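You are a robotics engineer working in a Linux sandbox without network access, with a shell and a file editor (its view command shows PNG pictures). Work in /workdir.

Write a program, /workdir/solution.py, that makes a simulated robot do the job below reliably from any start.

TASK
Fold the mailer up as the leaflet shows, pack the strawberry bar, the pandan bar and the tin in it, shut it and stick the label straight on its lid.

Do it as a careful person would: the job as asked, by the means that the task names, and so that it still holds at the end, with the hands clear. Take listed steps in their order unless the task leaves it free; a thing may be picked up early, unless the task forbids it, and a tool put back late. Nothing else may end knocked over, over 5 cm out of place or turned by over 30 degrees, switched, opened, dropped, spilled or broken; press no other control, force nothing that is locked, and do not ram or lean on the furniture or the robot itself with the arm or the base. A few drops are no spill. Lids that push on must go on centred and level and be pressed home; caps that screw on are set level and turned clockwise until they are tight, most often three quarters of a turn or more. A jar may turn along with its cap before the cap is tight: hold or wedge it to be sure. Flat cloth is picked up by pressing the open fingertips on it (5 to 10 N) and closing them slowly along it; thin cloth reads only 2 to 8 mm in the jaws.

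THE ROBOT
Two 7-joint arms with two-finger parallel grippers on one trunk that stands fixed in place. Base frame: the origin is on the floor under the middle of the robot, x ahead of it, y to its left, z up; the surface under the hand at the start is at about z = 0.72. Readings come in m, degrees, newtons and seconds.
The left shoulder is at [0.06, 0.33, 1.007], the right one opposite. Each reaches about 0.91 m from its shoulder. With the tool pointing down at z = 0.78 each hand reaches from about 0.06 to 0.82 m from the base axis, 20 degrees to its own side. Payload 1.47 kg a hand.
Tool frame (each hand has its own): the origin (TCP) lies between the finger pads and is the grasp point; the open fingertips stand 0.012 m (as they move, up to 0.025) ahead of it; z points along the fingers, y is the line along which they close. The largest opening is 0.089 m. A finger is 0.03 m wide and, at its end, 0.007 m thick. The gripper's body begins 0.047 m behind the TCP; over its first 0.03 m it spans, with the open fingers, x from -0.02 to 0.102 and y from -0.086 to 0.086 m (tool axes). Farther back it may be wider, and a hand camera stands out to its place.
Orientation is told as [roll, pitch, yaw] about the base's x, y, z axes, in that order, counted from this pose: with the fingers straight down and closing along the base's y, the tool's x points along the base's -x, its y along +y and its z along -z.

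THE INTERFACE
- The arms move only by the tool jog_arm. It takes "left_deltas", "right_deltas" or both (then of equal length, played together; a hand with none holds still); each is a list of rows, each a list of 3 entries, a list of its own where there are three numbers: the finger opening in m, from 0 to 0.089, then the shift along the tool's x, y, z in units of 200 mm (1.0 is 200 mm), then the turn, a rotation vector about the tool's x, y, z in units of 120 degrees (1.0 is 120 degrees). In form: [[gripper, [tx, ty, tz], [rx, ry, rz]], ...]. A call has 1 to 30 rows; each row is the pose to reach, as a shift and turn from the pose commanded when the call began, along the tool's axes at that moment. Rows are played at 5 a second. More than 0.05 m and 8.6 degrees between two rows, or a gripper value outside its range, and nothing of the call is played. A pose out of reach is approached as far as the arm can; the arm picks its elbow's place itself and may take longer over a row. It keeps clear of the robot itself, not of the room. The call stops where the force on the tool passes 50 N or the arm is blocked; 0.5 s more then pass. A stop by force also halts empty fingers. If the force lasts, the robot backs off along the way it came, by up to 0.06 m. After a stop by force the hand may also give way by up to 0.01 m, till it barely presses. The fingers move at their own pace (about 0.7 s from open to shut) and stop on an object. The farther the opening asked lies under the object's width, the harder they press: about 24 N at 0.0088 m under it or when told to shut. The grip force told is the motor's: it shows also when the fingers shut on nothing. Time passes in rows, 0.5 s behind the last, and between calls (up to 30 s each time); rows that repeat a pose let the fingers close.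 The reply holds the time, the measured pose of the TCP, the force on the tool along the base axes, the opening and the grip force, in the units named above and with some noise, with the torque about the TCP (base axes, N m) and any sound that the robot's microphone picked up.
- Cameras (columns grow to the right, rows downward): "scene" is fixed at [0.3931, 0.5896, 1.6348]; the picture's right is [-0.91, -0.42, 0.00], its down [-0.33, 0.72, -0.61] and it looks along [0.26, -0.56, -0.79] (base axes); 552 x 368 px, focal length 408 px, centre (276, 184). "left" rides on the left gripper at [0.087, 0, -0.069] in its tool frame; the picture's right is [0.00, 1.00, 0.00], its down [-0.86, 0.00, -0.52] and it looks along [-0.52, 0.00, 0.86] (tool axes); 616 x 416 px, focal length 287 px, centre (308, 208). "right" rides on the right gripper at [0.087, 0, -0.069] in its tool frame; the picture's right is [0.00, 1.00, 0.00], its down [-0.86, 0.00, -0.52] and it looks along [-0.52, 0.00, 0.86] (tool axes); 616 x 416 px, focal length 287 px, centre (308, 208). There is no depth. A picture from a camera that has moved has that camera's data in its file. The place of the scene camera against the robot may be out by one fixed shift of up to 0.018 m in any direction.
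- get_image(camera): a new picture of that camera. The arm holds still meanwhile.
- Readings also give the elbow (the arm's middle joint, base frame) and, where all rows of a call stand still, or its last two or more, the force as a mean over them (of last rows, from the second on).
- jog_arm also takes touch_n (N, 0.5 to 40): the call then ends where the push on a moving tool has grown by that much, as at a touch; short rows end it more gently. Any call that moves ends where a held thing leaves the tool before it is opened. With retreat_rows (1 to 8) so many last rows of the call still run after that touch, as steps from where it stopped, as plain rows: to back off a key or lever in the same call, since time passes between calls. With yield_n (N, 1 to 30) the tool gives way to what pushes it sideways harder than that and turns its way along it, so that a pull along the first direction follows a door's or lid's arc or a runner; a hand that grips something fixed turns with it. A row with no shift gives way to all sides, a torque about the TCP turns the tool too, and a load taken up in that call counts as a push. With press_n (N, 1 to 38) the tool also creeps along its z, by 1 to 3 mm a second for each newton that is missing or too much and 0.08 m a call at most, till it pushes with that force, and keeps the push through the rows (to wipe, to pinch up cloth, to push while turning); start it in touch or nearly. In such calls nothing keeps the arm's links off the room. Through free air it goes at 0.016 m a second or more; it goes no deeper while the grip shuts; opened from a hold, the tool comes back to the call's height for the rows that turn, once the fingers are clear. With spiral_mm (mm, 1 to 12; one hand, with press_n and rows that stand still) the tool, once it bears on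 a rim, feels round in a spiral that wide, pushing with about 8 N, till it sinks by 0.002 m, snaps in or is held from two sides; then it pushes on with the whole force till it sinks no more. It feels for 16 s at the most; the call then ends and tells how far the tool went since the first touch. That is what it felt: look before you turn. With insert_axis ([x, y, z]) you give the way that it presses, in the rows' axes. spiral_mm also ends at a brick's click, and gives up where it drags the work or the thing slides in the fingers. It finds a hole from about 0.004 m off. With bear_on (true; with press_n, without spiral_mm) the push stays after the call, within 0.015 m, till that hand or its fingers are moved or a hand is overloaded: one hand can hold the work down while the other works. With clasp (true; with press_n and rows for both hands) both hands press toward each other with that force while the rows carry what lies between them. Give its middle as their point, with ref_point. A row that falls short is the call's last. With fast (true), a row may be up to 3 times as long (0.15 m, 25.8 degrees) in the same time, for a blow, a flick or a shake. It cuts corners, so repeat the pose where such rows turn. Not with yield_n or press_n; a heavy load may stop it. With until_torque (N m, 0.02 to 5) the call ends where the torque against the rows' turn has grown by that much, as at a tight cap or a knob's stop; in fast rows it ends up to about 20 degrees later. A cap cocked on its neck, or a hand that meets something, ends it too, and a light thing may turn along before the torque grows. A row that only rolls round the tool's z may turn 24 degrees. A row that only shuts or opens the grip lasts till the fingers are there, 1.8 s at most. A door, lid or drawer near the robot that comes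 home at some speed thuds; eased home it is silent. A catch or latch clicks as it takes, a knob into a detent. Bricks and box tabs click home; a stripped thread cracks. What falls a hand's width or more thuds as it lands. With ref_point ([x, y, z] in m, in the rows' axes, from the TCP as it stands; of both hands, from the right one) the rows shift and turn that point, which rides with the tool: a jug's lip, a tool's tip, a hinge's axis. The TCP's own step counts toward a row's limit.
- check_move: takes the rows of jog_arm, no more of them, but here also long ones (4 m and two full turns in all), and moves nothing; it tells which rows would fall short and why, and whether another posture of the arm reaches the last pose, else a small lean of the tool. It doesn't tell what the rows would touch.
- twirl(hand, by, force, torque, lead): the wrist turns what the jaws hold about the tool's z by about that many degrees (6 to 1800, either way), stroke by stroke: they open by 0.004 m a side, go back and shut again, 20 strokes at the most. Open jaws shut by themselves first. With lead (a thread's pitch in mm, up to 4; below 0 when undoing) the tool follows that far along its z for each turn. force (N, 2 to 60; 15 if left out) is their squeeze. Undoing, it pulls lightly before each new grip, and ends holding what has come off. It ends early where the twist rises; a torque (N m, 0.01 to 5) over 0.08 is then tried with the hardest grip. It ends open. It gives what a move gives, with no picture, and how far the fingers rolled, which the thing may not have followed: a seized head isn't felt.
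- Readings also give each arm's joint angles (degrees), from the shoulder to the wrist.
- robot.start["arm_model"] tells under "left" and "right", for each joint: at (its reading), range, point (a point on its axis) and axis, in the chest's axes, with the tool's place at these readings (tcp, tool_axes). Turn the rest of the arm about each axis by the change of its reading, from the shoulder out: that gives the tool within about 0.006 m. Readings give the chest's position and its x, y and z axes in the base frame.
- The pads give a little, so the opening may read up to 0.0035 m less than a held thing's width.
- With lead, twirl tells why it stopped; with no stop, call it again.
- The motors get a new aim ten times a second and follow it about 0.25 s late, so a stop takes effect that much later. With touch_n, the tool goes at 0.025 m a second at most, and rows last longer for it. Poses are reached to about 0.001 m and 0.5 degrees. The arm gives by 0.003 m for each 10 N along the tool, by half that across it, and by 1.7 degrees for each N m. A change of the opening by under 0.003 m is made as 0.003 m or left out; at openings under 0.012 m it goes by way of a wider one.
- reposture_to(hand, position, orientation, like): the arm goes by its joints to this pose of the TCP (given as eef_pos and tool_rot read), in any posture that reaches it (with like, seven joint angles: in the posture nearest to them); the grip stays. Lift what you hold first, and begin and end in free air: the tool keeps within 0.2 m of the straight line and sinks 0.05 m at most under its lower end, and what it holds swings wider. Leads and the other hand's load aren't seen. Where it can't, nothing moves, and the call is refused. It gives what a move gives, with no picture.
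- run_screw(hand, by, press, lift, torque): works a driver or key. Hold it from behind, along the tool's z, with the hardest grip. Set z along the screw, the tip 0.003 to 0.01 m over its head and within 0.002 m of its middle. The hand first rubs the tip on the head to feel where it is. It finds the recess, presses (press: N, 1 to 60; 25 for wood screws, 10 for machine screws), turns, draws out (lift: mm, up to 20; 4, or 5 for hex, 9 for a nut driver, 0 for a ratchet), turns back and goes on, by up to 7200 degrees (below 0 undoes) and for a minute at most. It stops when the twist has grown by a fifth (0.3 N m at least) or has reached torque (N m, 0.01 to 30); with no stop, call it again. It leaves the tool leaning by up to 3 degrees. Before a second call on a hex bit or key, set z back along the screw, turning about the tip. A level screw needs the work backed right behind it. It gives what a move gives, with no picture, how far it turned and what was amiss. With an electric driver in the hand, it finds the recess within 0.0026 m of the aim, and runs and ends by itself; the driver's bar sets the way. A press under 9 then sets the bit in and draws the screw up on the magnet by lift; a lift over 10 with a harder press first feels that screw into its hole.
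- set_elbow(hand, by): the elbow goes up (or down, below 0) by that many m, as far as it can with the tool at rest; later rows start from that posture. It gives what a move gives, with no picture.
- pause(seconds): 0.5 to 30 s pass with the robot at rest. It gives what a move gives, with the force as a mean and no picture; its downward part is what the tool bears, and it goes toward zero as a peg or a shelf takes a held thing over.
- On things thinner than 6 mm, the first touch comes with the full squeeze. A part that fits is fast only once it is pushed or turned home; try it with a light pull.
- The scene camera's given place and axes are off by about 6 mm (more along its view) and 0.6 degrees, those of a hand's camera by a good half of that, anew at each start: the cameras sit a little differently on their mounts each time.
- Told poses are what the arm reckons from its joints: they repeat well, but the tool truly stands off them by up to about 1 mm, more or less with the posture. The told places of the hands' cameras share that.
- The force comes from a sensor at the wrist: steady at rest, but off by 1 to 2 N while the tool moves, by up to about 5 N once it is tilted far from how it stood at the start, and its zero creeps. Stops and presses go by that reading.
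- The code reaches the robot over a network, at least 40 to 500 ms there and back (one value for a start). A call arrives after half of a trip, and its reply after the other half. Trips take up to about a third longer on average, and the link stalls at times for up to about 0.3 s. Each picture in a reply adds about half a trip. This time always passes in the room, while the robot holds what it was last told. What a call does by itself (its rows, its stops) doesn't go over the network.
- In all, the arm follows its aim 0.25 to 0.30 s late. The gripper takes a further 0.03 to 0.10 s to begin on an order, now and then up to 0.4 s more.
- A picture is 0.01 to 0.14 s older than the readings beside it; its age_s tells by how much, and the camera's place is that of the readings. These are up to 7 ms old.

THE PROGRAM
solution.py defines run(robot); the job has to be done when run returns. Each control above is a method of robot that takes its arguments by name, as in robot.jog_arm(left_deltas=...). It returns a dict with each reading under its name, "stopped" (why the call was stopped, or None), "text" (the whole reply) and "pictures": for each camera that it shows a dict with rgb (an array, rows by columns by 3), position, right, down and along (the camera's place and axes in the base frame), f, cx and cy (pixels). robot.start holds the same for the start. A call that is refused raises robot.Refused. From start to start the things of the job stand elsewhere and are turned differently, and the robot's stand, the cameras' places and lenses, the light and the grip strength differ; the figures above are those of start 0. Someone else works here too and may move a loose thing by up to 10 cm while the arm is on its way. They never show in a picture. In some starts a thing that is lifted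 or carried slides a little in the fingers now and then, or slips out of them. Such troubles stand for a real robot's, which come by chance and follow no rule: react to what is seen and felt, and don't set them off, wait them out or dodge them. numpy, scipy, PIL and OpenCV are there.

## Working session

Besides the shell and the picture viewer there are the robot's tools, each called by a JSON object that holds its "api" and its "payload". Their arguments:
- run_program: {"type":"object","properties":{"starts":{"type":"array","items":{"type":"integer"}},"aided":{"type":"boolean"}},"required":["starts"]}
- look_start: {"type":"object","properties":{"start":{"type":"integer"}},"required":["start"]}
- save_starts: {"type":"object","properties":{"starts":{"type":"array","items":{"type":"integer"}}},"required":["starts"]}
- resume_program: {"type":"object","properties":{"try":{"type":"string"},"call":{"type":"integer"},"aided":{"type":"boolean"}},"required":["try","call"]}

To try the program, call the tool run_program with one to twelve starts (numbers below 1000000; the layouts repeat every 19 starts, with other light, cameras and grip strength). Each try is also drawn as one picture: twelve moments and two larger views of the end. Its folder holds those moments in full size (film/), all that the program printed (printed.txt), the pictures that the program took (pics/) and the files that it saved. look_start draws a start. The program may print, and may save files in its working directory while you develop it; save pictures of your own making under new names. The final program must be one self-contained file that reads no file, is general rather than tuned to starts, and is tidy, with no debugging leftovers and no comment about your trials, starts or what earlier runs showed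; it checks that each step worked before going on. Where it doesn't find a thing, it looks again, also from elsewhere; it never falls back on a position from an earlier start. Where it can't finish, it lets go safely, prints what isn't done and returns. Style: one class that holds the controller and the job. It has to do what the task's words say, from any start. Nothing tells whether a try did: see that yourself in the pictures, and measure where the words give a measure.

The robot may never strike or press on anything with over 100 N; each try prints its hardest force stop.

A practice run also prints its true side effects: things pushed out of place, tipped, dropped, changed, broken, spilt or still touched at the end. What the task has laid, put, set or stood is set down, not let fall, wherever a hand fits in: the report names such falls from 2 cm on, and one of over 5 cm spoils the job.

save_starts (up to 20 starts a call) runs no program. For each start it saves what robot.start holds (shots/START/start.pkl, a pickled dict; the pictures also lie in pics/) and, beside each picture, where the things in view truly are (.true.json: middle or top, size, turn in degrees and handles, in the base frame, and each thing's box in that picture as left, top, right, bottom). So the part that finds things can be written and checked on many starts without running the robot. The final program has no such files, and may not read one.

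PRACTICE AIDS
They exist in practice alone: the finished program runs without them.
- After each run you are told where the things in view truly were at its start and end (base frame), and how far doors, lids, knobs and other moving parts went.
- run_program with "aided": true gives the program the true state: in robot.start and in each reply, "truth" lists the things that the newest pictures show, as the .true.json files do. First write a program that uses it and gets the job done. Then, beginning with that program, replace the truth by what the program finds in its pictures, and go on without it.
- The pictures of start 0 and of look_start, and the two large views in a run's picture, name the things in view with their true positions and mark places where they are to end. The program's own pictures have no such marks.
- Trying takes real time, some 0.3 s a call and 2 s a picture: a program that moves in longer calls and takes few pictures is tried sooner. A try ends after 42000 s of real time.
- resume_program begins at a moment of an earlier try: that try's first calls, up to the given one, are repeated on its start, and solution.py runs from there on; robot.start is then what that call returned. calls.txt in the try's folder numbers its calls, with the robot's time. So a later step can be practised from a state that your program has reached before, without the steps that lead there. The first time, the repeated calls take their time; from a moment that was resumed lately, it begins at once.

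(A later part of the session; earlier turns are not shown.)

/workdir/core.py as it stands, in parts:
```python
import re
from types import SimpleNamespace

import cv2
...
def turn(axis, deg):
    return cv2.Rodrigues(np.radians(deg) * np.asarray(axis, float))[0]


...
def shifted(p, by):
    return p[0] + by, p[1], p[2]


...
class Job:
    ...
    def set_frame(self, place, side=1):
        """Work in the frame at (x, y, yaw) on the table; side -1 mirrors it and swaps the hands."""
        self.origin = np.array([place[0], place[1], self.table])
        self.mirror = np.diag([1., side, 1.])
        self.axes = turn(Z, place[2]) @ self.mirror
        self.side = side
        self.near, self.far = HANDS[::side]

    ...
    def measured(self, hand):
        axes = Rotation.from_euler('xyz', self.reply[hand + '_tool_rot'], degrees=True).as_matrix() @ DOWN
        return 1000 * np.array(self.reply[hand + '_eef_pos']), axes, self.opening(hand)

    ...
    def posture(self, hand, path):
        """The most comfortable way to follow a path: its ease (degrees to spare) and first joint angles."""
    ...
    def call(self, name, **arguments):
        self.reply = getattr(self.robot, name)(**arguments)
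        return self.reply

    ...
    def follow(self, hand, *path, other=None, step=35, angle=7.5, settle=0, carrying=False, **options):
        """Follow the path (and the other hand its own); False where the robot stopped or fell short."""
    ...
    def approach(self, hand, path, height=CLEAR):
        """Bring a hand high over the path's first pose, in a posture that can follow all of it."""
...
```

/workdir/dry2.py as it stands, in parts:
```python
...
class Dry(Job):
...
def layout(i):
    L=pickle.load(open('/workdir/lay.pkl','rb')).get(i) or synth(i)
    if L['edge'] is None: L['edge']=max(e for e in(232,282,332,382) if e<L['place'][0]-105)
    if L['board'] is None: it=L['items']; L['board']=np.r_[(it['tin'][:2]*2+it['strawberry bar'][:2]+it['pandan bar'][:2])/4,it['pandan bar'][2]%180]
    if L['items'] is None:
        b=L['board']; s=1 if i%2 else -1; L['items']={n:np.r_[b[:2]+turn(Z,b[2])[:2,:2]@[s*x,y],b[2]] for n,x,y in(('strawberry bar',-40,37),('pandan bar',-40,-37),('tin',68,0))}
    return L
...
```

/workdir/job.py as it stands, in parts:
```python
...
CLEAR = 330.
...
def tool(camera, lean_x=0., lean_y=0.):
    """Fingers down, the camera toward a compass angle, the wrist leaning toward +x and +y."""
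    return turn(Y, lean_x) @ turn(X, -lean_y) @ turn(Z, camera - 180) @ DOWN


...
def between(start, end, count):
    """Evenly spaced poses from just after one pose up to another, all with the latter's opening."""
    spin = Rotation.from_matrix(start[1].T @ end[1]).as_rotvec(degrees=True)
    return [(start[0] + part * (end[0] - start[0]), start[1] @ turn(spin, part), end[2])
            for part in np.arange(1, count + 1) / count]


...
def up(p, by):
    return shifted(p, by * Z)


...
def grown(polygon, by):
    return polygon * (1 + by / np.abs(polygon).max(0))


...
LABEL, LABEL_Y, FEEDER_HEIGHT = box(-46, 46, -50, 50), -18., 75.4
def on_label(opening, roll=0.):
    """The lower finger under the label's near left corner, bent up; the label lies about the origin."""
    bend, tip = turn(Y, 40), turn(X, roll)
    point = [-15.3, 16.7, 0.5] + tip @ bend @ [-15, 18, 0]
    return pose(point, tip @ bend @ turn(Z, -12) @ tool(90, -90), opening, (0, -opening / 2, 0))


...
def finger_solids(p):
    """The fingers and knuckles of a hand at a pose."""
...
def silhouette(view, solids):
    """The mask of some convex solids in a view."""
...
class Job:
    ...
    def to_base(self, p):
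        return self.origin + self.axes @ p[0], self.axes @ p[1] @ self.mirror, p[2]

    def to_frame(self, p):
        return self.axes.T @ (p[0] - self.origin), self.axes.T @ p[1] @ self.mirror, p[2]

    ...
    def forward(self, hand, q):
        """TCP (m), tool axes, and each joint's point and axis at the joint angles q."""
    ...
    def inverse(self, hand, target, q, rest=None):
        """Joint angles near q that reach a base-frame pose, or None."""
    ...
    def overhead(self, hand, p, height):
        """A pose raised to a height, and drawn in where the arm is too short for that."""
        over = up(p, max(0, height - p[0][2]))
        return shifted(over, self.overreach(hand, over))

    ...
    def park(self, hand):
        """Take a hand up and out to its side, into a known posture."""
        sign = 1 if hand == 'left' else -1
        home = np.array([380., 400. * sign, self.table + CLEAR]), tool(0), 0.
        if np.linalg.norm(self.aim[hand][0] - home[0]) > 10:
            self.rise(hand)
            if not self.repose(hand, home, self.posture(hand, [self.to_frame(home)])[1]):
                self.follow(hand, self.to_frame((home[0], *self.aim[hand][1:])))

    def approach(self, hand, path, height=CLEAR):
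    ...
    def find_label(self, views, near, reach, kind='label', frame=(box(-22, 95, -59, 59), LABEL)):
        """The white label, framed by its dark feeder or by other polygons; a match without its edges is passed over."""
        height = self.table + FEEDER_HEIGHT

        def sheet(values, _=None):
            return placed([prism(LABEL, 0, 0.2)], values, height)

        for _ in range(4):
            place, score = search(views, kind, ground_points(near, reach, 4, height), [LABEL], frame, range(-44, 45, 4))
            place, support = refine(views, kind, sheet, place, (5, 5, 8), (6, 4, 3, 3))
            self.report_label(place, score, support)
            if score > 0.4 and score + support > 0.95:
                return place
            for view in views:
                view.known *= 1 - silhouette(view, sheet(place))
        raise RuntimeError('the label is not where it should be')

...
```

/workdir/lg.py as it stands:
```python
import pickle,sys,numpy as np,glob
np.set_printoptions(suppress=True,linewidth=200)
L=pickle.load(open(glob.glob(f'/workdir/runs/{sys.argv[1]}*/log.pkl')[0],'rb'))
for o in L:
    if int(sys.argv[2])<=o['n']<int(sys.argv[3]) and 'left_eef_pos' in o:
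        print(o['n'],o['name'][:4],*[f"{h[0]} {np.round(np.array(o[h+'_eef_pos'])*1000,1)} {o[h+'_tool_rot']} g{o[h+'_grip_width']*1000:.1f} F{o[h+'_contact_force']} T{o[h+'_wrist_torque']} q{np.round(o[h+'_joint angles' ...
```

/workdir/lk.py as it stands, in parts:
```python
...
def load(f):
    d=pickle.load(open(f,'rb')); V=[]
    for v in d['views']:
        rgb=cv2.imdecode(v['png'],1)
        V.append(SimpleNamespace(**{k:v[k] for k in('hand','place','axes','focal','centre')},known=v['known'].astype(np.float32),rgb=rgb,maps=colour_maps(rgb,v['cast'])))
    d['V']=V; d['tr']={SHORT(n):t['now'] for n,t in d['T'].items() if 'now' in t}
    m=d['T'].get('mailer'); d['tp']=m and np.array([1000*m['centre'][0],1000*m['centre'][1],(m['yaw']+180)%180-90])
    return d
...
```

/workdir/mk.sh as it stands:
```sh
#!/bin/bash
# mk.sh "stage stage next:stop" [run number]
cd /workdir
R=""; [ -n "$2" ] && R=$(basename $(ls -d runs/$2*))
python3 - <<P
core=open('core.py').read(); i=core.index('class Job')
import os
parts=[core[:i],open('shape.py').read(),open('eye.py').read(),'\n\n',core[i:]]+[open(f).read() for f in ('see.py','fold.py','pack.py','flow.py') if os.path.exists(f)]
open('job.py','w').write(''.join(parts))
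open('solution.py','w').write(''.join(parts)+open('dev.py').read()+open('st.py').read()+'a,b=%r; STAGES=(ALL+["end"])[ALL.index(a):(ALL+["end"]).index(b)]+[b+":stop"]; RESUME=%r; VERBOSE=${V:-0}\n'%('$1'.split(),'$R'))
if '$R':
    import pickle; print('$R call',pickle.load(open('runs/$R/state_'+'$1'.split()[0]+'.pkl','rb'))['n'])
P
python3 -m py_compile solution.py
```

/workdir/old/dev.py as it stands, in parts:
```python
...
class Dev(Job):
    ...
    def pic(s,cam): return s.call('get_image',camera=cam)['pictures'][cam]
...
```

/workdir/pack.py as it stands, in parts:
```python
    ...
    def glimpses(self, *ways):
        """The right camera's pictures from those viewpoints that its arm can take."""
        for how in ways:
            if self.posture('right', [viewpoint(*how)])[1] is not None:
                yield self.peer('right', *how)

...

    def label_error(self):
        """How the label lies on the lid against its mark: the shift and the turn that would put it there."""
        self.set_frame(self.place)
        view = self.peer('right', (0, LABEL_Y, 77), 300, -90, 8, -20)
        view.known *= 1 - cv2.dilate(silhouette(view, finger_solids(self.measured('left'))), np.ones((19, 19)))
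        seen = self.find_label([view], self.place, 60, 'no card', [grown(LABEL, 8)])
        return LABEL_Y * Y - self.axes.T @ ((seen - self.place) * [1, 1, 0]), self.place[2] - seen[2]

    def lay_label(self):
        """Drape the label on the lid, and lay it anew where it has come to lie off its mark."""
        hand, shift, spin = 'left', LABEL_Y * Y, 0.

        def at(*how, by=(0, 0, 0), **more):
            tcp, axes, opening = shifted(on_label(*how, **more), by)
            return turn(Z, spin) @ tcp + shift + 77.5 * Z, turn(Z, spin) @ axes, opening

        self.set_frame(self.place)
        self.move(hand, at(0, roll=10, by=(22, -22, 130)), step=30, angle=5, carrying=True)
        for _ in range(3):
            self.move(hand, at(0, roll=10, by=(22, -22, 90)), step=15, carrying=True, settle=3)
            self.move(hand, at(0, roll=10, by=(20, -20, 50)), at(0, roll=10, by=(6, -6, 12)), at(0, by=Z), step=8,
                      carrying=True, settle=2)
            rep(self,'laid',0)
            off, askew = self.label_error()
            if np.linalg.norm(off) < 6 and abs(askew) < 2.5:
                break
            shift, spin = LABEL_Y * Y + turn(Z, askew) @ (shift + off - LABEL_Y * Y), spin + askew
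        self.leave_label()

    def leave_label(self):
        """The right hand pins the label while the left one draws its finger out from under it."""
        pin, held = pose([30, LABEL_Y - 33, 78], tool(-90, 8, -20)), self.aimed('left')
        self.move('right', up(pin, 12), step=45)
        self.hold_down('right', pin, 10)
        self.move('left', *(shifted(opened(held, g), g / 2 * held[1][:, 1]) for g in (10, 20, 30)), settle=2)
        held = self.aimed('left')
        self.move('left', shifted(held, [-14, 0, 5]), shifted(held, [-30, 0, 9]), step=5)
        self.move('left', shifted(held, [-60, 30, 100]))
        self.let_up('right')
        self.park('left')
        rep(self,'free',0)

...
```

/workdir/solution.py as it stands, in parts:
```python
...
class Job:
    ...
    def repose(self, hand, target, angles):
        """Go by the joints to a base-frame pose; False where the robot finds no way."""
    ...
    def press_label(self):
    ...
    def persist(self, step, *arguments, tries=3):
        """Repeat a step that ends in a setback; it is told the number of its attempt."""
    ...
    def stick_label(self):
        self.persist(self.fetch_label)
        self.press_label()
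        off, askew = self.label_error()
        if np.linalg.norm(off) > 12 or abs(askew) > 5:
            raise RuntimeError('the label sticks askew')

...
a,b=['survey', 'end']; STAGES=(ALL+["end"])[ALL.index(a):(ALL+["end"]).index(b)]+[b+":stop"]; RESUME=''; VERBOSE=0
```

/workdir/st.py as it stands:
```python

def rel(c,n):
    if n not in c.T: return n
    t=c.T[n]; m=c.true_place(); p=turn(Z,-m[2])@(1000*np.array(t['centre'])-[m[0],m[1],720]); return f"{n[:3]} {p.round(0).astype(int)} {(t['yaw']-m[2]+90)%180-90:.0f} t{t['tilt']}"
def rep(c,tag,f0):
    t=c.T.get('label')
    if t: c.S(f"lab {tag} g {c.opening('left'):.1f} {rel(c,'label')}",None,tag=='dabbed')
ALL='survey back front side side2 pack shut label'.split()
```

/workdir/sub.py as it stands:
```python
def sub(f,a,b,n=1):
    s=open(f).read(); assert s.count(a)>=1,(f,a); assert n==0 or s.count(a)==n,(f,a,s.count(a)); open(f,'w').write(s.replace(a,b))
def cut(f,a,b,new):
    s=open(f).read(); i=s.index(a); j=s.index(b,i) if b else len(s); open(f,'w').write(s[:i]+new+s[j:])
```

```bash
cd /workdir && python3 - <<'E'
from sub import *
cut('pack.py',"    def label_error(","    def leave_label(",'''    def label_error(self):
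        """How the label lies on the lid against its mark: the shift and the turn that would put it there."""
        self.set_frame(self.place)
        for view in self.glimpses(((0, LABEL_Y, 77), 300, -90, 8, -20), ((0, LABEL_Y, 77), 340, -70, 16, -14)):
            view.known *= 1 - cv2.dilate(silhouette(view, finger_solids(self.measured('left'))), np.ones((19, 19)))
            with suppress(RuntimeError):
                seen = self.find_label([view], self.place, 60, 'no card', [grown(LABEL, 8)])
                return LABEL_Y * Y - self.axes.T @ ((seen - self.place) * [1, 1, 0]), self.place[2] - seen[2]
        raise RuntimeError('the label is not on the lid')

    def drape_label(self, shift, spin):
        """Bring the label over the lid and lower it, far edge first; an arm that falls short changes its posture."""
        hand = 'left'

        def at(roll, *by):
            tcp, axes, opening = shifted(on_label(0, roll), by)
            return turn(Z, spin) @ tcp + shift + 77.5 * Z, turn(Z, spin) @ axes, opening

        way = [at(10, 22, -22, 130), at(10, 22, -22, 90), at(10, 20, -20, 50), at(10, 6, -6, 12), at(0, 0, 0, 1)]
        for _ in range(3):
            if (self.follow(hand, way[0], step=25, angle=5, carrying=True)
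                    and self.follow(hand, way[1], step=15, carrying=True, settle=3)
                    and self.follow(hand, *way[2:], step=8, carrying=True, settle=2)):
                return
            self.approach(hand, way)
        raise RuntimeError('the left arm cannot bring the label to the lid')

    def lay_label(self):
        """Drape the label on the lid, and lay it anew where it has come to lie off its mark."""
        shift, spin = LABEL_Y * Y, 0.
        self.set_frame(self.place)
        self.call('set_elbow', hand='left', by=0.3)
        for _ in range(3):
            self.drape_label(shift, spin)
            rep(self,'laid',0)
            off, askew = self.label_error()
            if np.linalg.norm(off) < 6 and abs(askew) < 2.5:
                break
            shift, spin = LABEL_Y * Y + turn(Z, askew) @ (shift + off - LABEL_Y * Y), spin + askew
        self.leave_label()

''')
sub('core.py',"import re\n","import re\nfrom contextlib import suppress\n")
E
grep -n "lab laid" runs/0[78]*/trace.txt | cut -c6-90; V=1 ./mk.sh "label end" 080_start93
```

```text
071_start57/trace.txt:115:602 lab laid g 0.5 lab [  2 -19  86] -90 t0: F -1.0 -1.4 0.
071_start58/trace.txt:119:631 lab laid g 0.4 lab [  1 -17  87] -90 t2: F 0.4 0.7 -0.1
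071_start59/trace.txt:115:599 lab laid g 0.3 lab [  1 -17  86] 89 t1: F 1.8 -1.5 -0.8
073_start81/trace.txt:125:701 lab laid g 0.4 lab [  3 -17  87] -89 t1: F 1.3 -0.1 0.1
073_start83/trace.txt:128:658 lab laid g 0.3 lab [  3 -15  85] -90 t2: F -2.9 -1.1 1.
073_start87/trace.txt:117:626 lab laid g 0.4 lab [  4 -19  86] 89 t2: F 0.4 -0.5 0.8 
073_start89/trace.txt:124:696 lab laid g 0.3 lab [  3 -18  86] -90 t1: F -1.6 1.2 1.8
075_start80/trace.txt:117:629 lab laid g 0.3 lab [  2 -17  87] -90 t1: F 0.5 -0.8 -0.
075_start82/trace.txt:117:625 lab laid g 0.3 lab [  2 -17  86] -90 t2: F -0.8 3.2 2.0
075_start85/trace.txt:115:609 lab laid g 0.4 lab [  3 -19  88] 89 t4: F -0.1 -0.9 -0.
080_start105/trace.txt:115:603 lab laid g 0.5 lab [  5 -17  85] -90 t2: F -0.2 1.0 1.
080_start232/trace.txt:117:634 lab laid g 0.3 lab [  2 -16  86] -88 t0: F -0.3 0.2 0.
080_start88/trace.txt:119:656 lab laid g 0.5 lab [  2 -16  87] -90 t1: F -1.1 0.0 -0.
080_start91/trace.txt:117:634 lab laid g 0.5 lab [  2 -19  86] -90 t2: F -0.5 0.0 -0.
080_start94/trace.txt:114:609 lab laid g 0.3 lab [  2 -18  87] -90 t1: F 1.1 0.6 -1.4
080_start93 call 590
```

{"api": "resume_program", "payload": {"try": "080_start93", "call": 590, "aided": true}}

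```text
start 93: the program ran to its end; ended at 1289 s after 71 calls; force stops 0; side effects: none; picture: runs/081_start93/film.png
truly, at the start (base frame, m): mailer middle [0.467, 0.007, 0.721], turned -112.0 degrees; strawberry bar middle [0.608, -0.31, 0.735], turned -74.0 degrees; mailer inside top [0.471, 0.006, 0.723], turned -112.0 degrees; pandan bar middle [0.678, -0.287, 0.735], turned -71.0 degrees; tin middle [0.675, -0.402, 0.738], turned -72.0 degrees; label middle [0.639, 0.349, 0.795], turned -93.0 degrees; mailer left front ear middle [0.424, 0.149, 0.721], turned to -0.0 degrees (shut 90.0, open 0.0); mailer left outer wall middle [0.516, 0.129, 0.721], turned to -0.0 degrees (shut 90.0, open 0.0); mailer left wall top middle [0.532, 0.167, 0.721], turned to 0.0 degrees (shut 90.0, open 0.0); mailer front wall middle [0.38, 0.042, 0.721], turned to 0.0 degrees (shut 90.0, open 0.0); mailer right inner wall middle [0.387, -0.189, 0.721], turned to 0.0 degrees (shut 90.0, open 0.0); mailer left inner wall middle [0.547, 0.204, 0.721], turned to 0.0 degrees (shut 90.0, open 0.0); mailer right wall top middle [0.403, -0.152, 0.721], turned to 0.0 degrees (shut 90.0, open 0.0); mailer left back ear middle [0.596, 0.079, 0.721], turned to 0.0 degrees (shut 90.0, open 0.0); mailer right back ear middle [0.51, -0.134, 0.721], turned to 0.0 degrees (shut 90.0, open 0.0); mailer right outer wall middle [0.418, -0.114, 0.721], turned to -0.0 degrees (shut 90.0, open 0.0)
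truly, at the end (base frame, m): label middle [0.451, -0.03, 0.796], turned -99.0 degrees; barcode reader clear key middle [0.416, 0.588, 0.763], slid to -0.0 (shut 0.0, open 0.002); barcode reader power key middle [0.43, 0.612, 0.763], slid to -0.0 (shut 0.0, open 0.002); barcode reader middle [0.44, 0.59, 0.742], turned -30.0 degrees; mailer right wall top middle [0.44, -0.105, 0.796], turned to 91.8 degrees (shut 90.0, open 0.0); mailer right outer wall middle [0.439, -0.108, 0.759], turned to 89.6 degrees (shut 90.0, open 0.0); mailer right lid wing middle [0.443, -0.097, 0.766], turned to 90.4 degrees (shut 90.0, open 0.0); mailer right inner wall middle [0.44, -0.101, 0.759], turned to 87.6 degrees (shut 90.0, open 0.0); mailer left wall top middle [0.466, 0.074, 0.797], turned to 87.6 degrees (shut 90.0, open 0.0); label feeder middle [0.676, 0.347, 0.757], turned -93.0 degrees; sample board middle [0.649, -0.339, 0.723], turned -72.0 degrees; mailer left outer wall middle [0.466, 0.077, 0.759], turned to 89.6 degrees (shut 90.0, open 0.0)
truly, parts that move: mailer left front ear turns from 90 (shut) to 0 (open) degrees: -0 at the start, -66.1 to 153.1 on the way, 89.5 at the end; mailer left outer wall turns from 90 (shut) to 0 (open) degrees: -0 at the start, -0 to 90.3 on the way, 89.6 at the end; mailer left wall top turns from 90 (shut) to 0 (open) degrees: 0 at the start, -0.2 to 88.8 on the way, 87.6 at the end; mailer front wall turns from 90 (shut) to 0 (open) degrees: 0 at the start, 0 to 159.1 on the way, 89.4 at the end; mailer right inner wall turns from 90 (shut) to 0 (open) degrees: 0 at the start, 0 to 108.5 on the way, 87.6 at the end; mailer left inner wall turns from 90 (shut) to 0 (open) degrees: 0 at the start, 0 to 109.8 on the way, 91.8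 at the end; mailer right wall top turns from 90 (shut) to 0 (open) degrees: 0 at the start, -0.4 to 97.7 on the way, 91.8 at the end; mailer left back ear turns from 90 (shut) to 0 (open) degrees: 0 at the start, -72.7 to 151 on the way, 89.5 at the end
label [639.6 349.6  -3.4] 0.76 0.90 err [ 0.6  0.6 -0.4]
lab pinch g 0.4 lab [134 387  85] -85 t0: F -3.1 0.9 2.5 g 0/24 |  | -165 -376 1 -98.0 t0
lab up g 0.4 lab [ 95 388 185] 89 t54: F -0.4 -0.1 -0.2 g 0/24 |  | -165 -376 1 -98.0 t0
  !603 left hand out of reach, approached as far as the arm can: row 1
lab laid g 0.4 lab [  0 -14  87] 89 t2: F -0.7 -0.6 -0.3 g 0/23 | 
label [450.7 -29.9  -8.8] 0.62 0.82 err [-0.3  0.1  0.2]
lab free g 30.0 lab [  0 -14  77] 89 t2: F -0.9 0.1 -0.4 g 30/0 | 
lab dabbed g 30.0 lab [  0 -14  76] 89 t2: F -0.5 -0.1 -0.3 g 30/0 | 
label [450.4 -30.4  -7.9] 0.76 1.00 err [-0.6 -0.4  1.1]
```

```bash
cd /workdir && python3 lg.py 081_start93 598 612 left | sed 's/F\[.*q\[/q[/'; python3 - <<'E'
import pickle
for o in pickle.load(open('/workdir/runs/081_start93/log.pkl','rb')):
    if o['n'] in (603,): print(o['name'],o['stopped'],[l for l in o['text'].split('\n') if not l.startswith(('left_','right_','chest'))])
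E
```

```text
598 jog_ l [569.6 393.5 815.5] [50.8, -7.6, -102.8] g30.0 q[ 94 -69 -98 144  45 -35 -10]
599 jog_ l [606.4 391.4 833.2] [50.8, -7.7, -102.8] g30.0 q[100 -64 -98 136  51 -31 -10]
600 jog_ l [596.3 392.7 822.4] [50.8, -7.7, -102.8] g0.4 q[ 98 -67 -98 138  48 -33 -10]
601 jog_ l [595.6 379.  834.6] [46.6, 16.7, -102.9] g0.4 q[ 114  -61 -102  139   44  -56  -11]
602 jog_ l [566.6 389.  955.2] [49.2, 2.3, -102.5] g0.4 q[ 89 -51 -74 136  84 -37 -31]
603 set_ l [566.9 389.3 955.6] [49.1, 2.3, -102.5] g0.4 q[ 80 -31 -74 136  92 -18 -28]
604 jog_ l [429.4 -14.6 956.7] [49.0, 2.2, -107.6] g0.4 q[115  13 -51 127 111 -28  17]
605 jog_ l [428.6 -15.5 917.1] [49.0, 2.2, -107.7] g0.4 q[124  24 -60 133 102 -18  35]
606 jog_ l [410.3  14.5 823.8] [50.6, -7.6, -107.6] g0.4 q[ 86  24 -28 156  29 -43 111]
607 repo l [410.4  14.5 824. ] [50.6, -7.6, -107.6] g0.4 q[ 86  24 -28 156  29 -43 111]
608 paus l [410.4  14.5 824. ] [50.6, -7.6, -107.6] g0.4 q[ 86  24 -28 156  29 -43 111]
610 jog_ l [410.5  14.4 823.9] [50.6, -7.6, -107.6] g0.4 q[ 86  24 -28 156  29 -43 111]
611 jog_ l [410.9  14.5 822.6] [50.4, -7.2, -107.6] g0.4 q[ 86  25 -28 156  29 -43 111]
set_elbow None ['time_s: 1199.4', 'left hand out of reach, approached as far as the arm can: row 1']
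```

View /workdir/runs/081_start93/film.png

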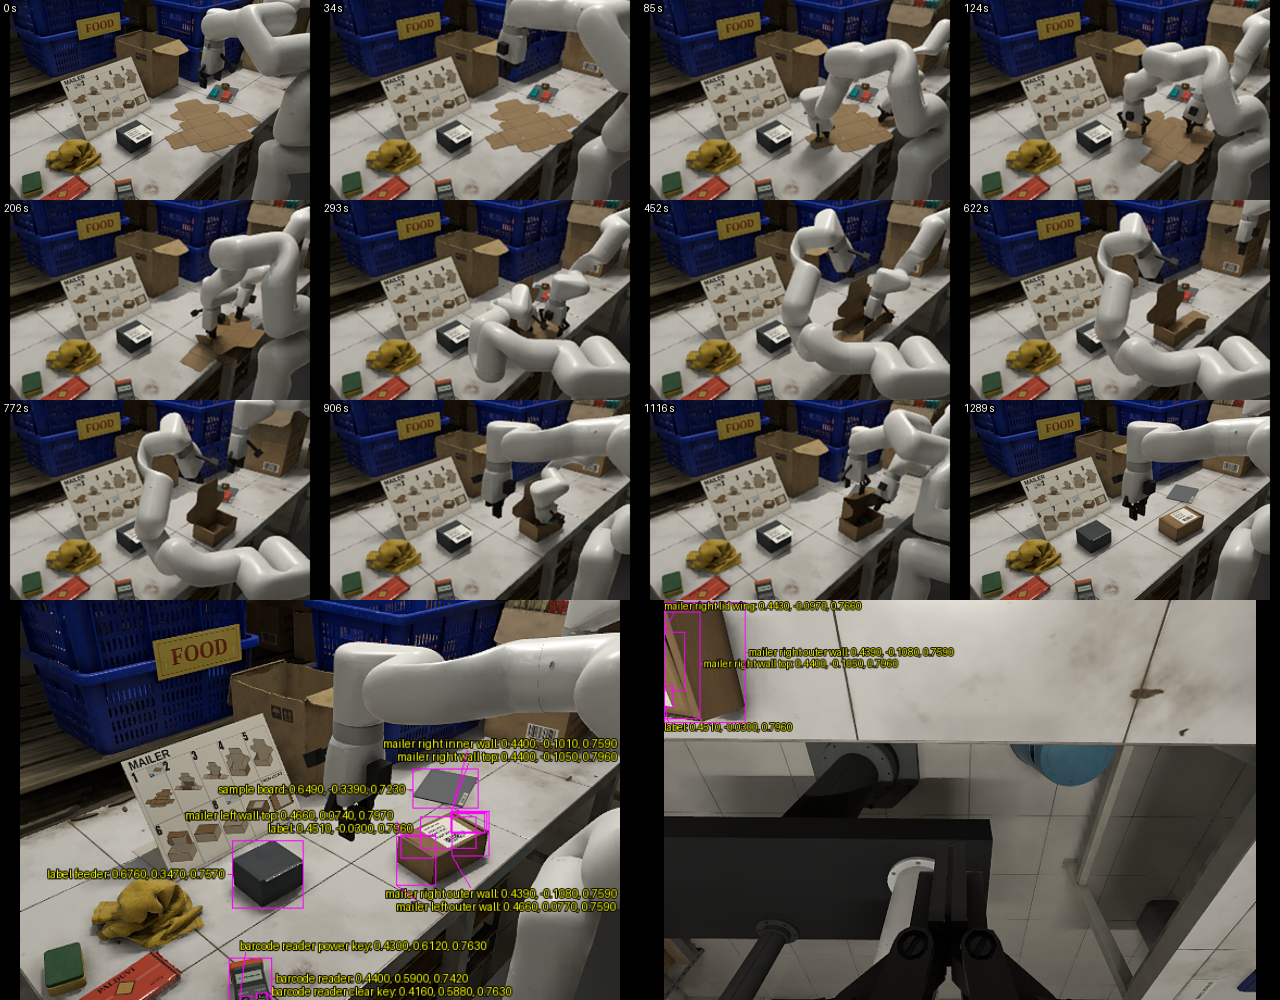

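```bash
cd /workdir && python3 - <<'E'
from sub import *
sub('solution.py',"        self.call('set_elbow', hand='left', by=0.3)\n","")
sub('solution.py',"""        for _ in range(3):
            if (self.follow(hand, way[0], step=25""","""        self.approach(hand, way); rep(self,'reposed',0); self.pic('scene')
        for _ in range(3):
            if (self.follow(hand, way[0], step=25""")
E
```

```text
(no output)
```

{"api": "resume_program", "payload": {"try": "080_start93", "call": 590, "aided": true}}

```text
start 93: the program ran to its end; ended at 1202 s after 21 calls; force stops 0; side effects: address is still touched; picture: runs/082_start93/film.png
truly, at the start (base frame, m): mailer middle [0.467, 0.007, 0.721], turned -112.0 degrees; strawberry bar middle [0.608, -0.31, 0.735], turned -74.0 degrees; mailer inside top [0.471, 0.006, 0.723], turned -112.0 degrees; pandan bar middle [0.678, -0.287, 0.735], turned -71.0 degrees; tin middle [0.675, -0.402, 0.738], turned -72.0 degrees; label middle [0.639, 0.349, 0.795], turned -93.0 degrees; mailer left front ear middle [0.424, 0.149, 0.721], turned to -0.0 degrees (shut 90.0, open 0.0); mailer left outer wall middle [0.516, 0.129, 0.721], turned to -0.0 degrees (shut 90.0, open 0.0); mailer left wall top middle [0.532, 0.167, 0.721], turned to 0.0 degrees (shut 90.0, open 0.0); mailer front wall middle [0.38, 0.042, 0.721], turned to 0.0 degrees (shut 90.0, open 0.0); mailer right inner wall middle [0.387, -0.189, 0.721], turned to 0.0 degrees (shut 90.0, open 0.0); mailer left inner wall middle [0.547, 0.204, 0.721], turned to 0.0 degrees (shut 90.0, open 0.0); mailer right wall top middle [0.403, -0.152, 0.721], turned to 0.0 degrees (shut 90.0, open 0.0); mailer left back ear middle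 [0.596, 0.079, 0.721], turned to 0.0 degrees (shut 90.0, open 0.0); mailer right back ear middle [0.51, -0.134, 0.721], turned to 0.0 degrees (shut 90.0, open 0.0); mailer right outer wall middle [0.418, -0.114, 0.721], turned to -0.0 degrees (shut 90.0, open 0.0)
truly, at the end (base frame, m): label middle [0.414, 0.368, 0.999], turned -99.0 degrees; barcode reader clear key middle [0.416, 0.588, 0.763], slid to -0.0 (shut 0.0, open 0.002); barcode reader power key middle [0.43, 0.612, 0.763], slid to -0.0 (shut 0.0, open 0.002); barcode reader middle [0.44, 0.59, 0.742], turned -30.0 degrees; mailer right wall top middle [0.439, -0.105, 0.796], turned to 91.8 degrees (shut 90.0, open 0.0); mailer right outer wall middle [0.438, -0.108, 0.759], turned to 89.6 degrees (shut 90.0, open 0.0); mailer right lid wing middle [0.442, -0.097, 0.766], turned to 90.5 degrees (shut 90.0, open 0.0); mailer left wall top middle [0.465, 0.073, 0.797], turned to 87.7 degrees (shut 90.0, open 0.0); label feeder middle [0.676, 0.347, 0.757], turned -93.0 degrees; mailer left outer wall middle [0.466, 0.077, 0.759], turned to 89.6 degrees (shut 90.0, open 0.0)
truly, parts that move: mailer left front ear turns from 90 (shut) to 0 (open) degrees: -0 at the start, -0 to 89.5 on the way, 89.5 at the end; mailer left outer wall turns from 90 (shut) to 0 (open) degrees: -0 at the start, -0 to 89.6 on the way, 89.6 at the end; mailer left wall top turns from 90 (shut) to 0 (open) degrees: 0 at the start, 0 to 87.7 on the way, 87.7 at the end; mailer front wall turns from 90 (shut) to 0 (open) degrees: 0 at the start, 0 to 89.4 on the way, 89.4 at the end; mailer right inner wall turns from 90 (shut) to 0 (open) degrees: 0 at the start, 0 to 87.6 on the way, 87.6 at the end; mailer left inner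 wall turns from 90 (shut) to 0 (open) degrees: 0 at the start, 0 to 91.8 on the way, 91.8 at the end; mailer right wall top turns from 90 (shut) to 0 (open) degrees: 0 at the start, 0 to 91.8 on the way, 91.8 at the end; mailer left back ear turns from 90 (shut) to 0 (open) degrees: 0 at the start, 0 to 0 on the way, 0 at the end
label [639.6 349.6  -3.4] 0.75 0.90 err [ 0.6  0.6 -0.4]
lab pinch g 0.4 lab [134 387  85] -85 t0: F -2.9 -0.2 2.7 g 0/24 | 
lab up g 0.4 lab [ 96 389 185] 89 t54: F -0.5 -0.2 -0.2 g 0/24 | 
  !603 refused left it found no way there; nothing moved
  !603 refused left it found no way there; nothing moved
  !604 refused left it found no way there; nothing moved
Trying again: the left arm finds no way to its work.
  !604 refused left it found no way there; nothing moved
  !604 refused left it found no way there; nothing moved
Trying again: the left arm finds no way to its work.
  !604 refused left it found no way there; nothing moved
  !604 refused left it found no way there; nothing moved
Giving up: the left arm finds no way to its work. Not done: stick the label on straight.
```

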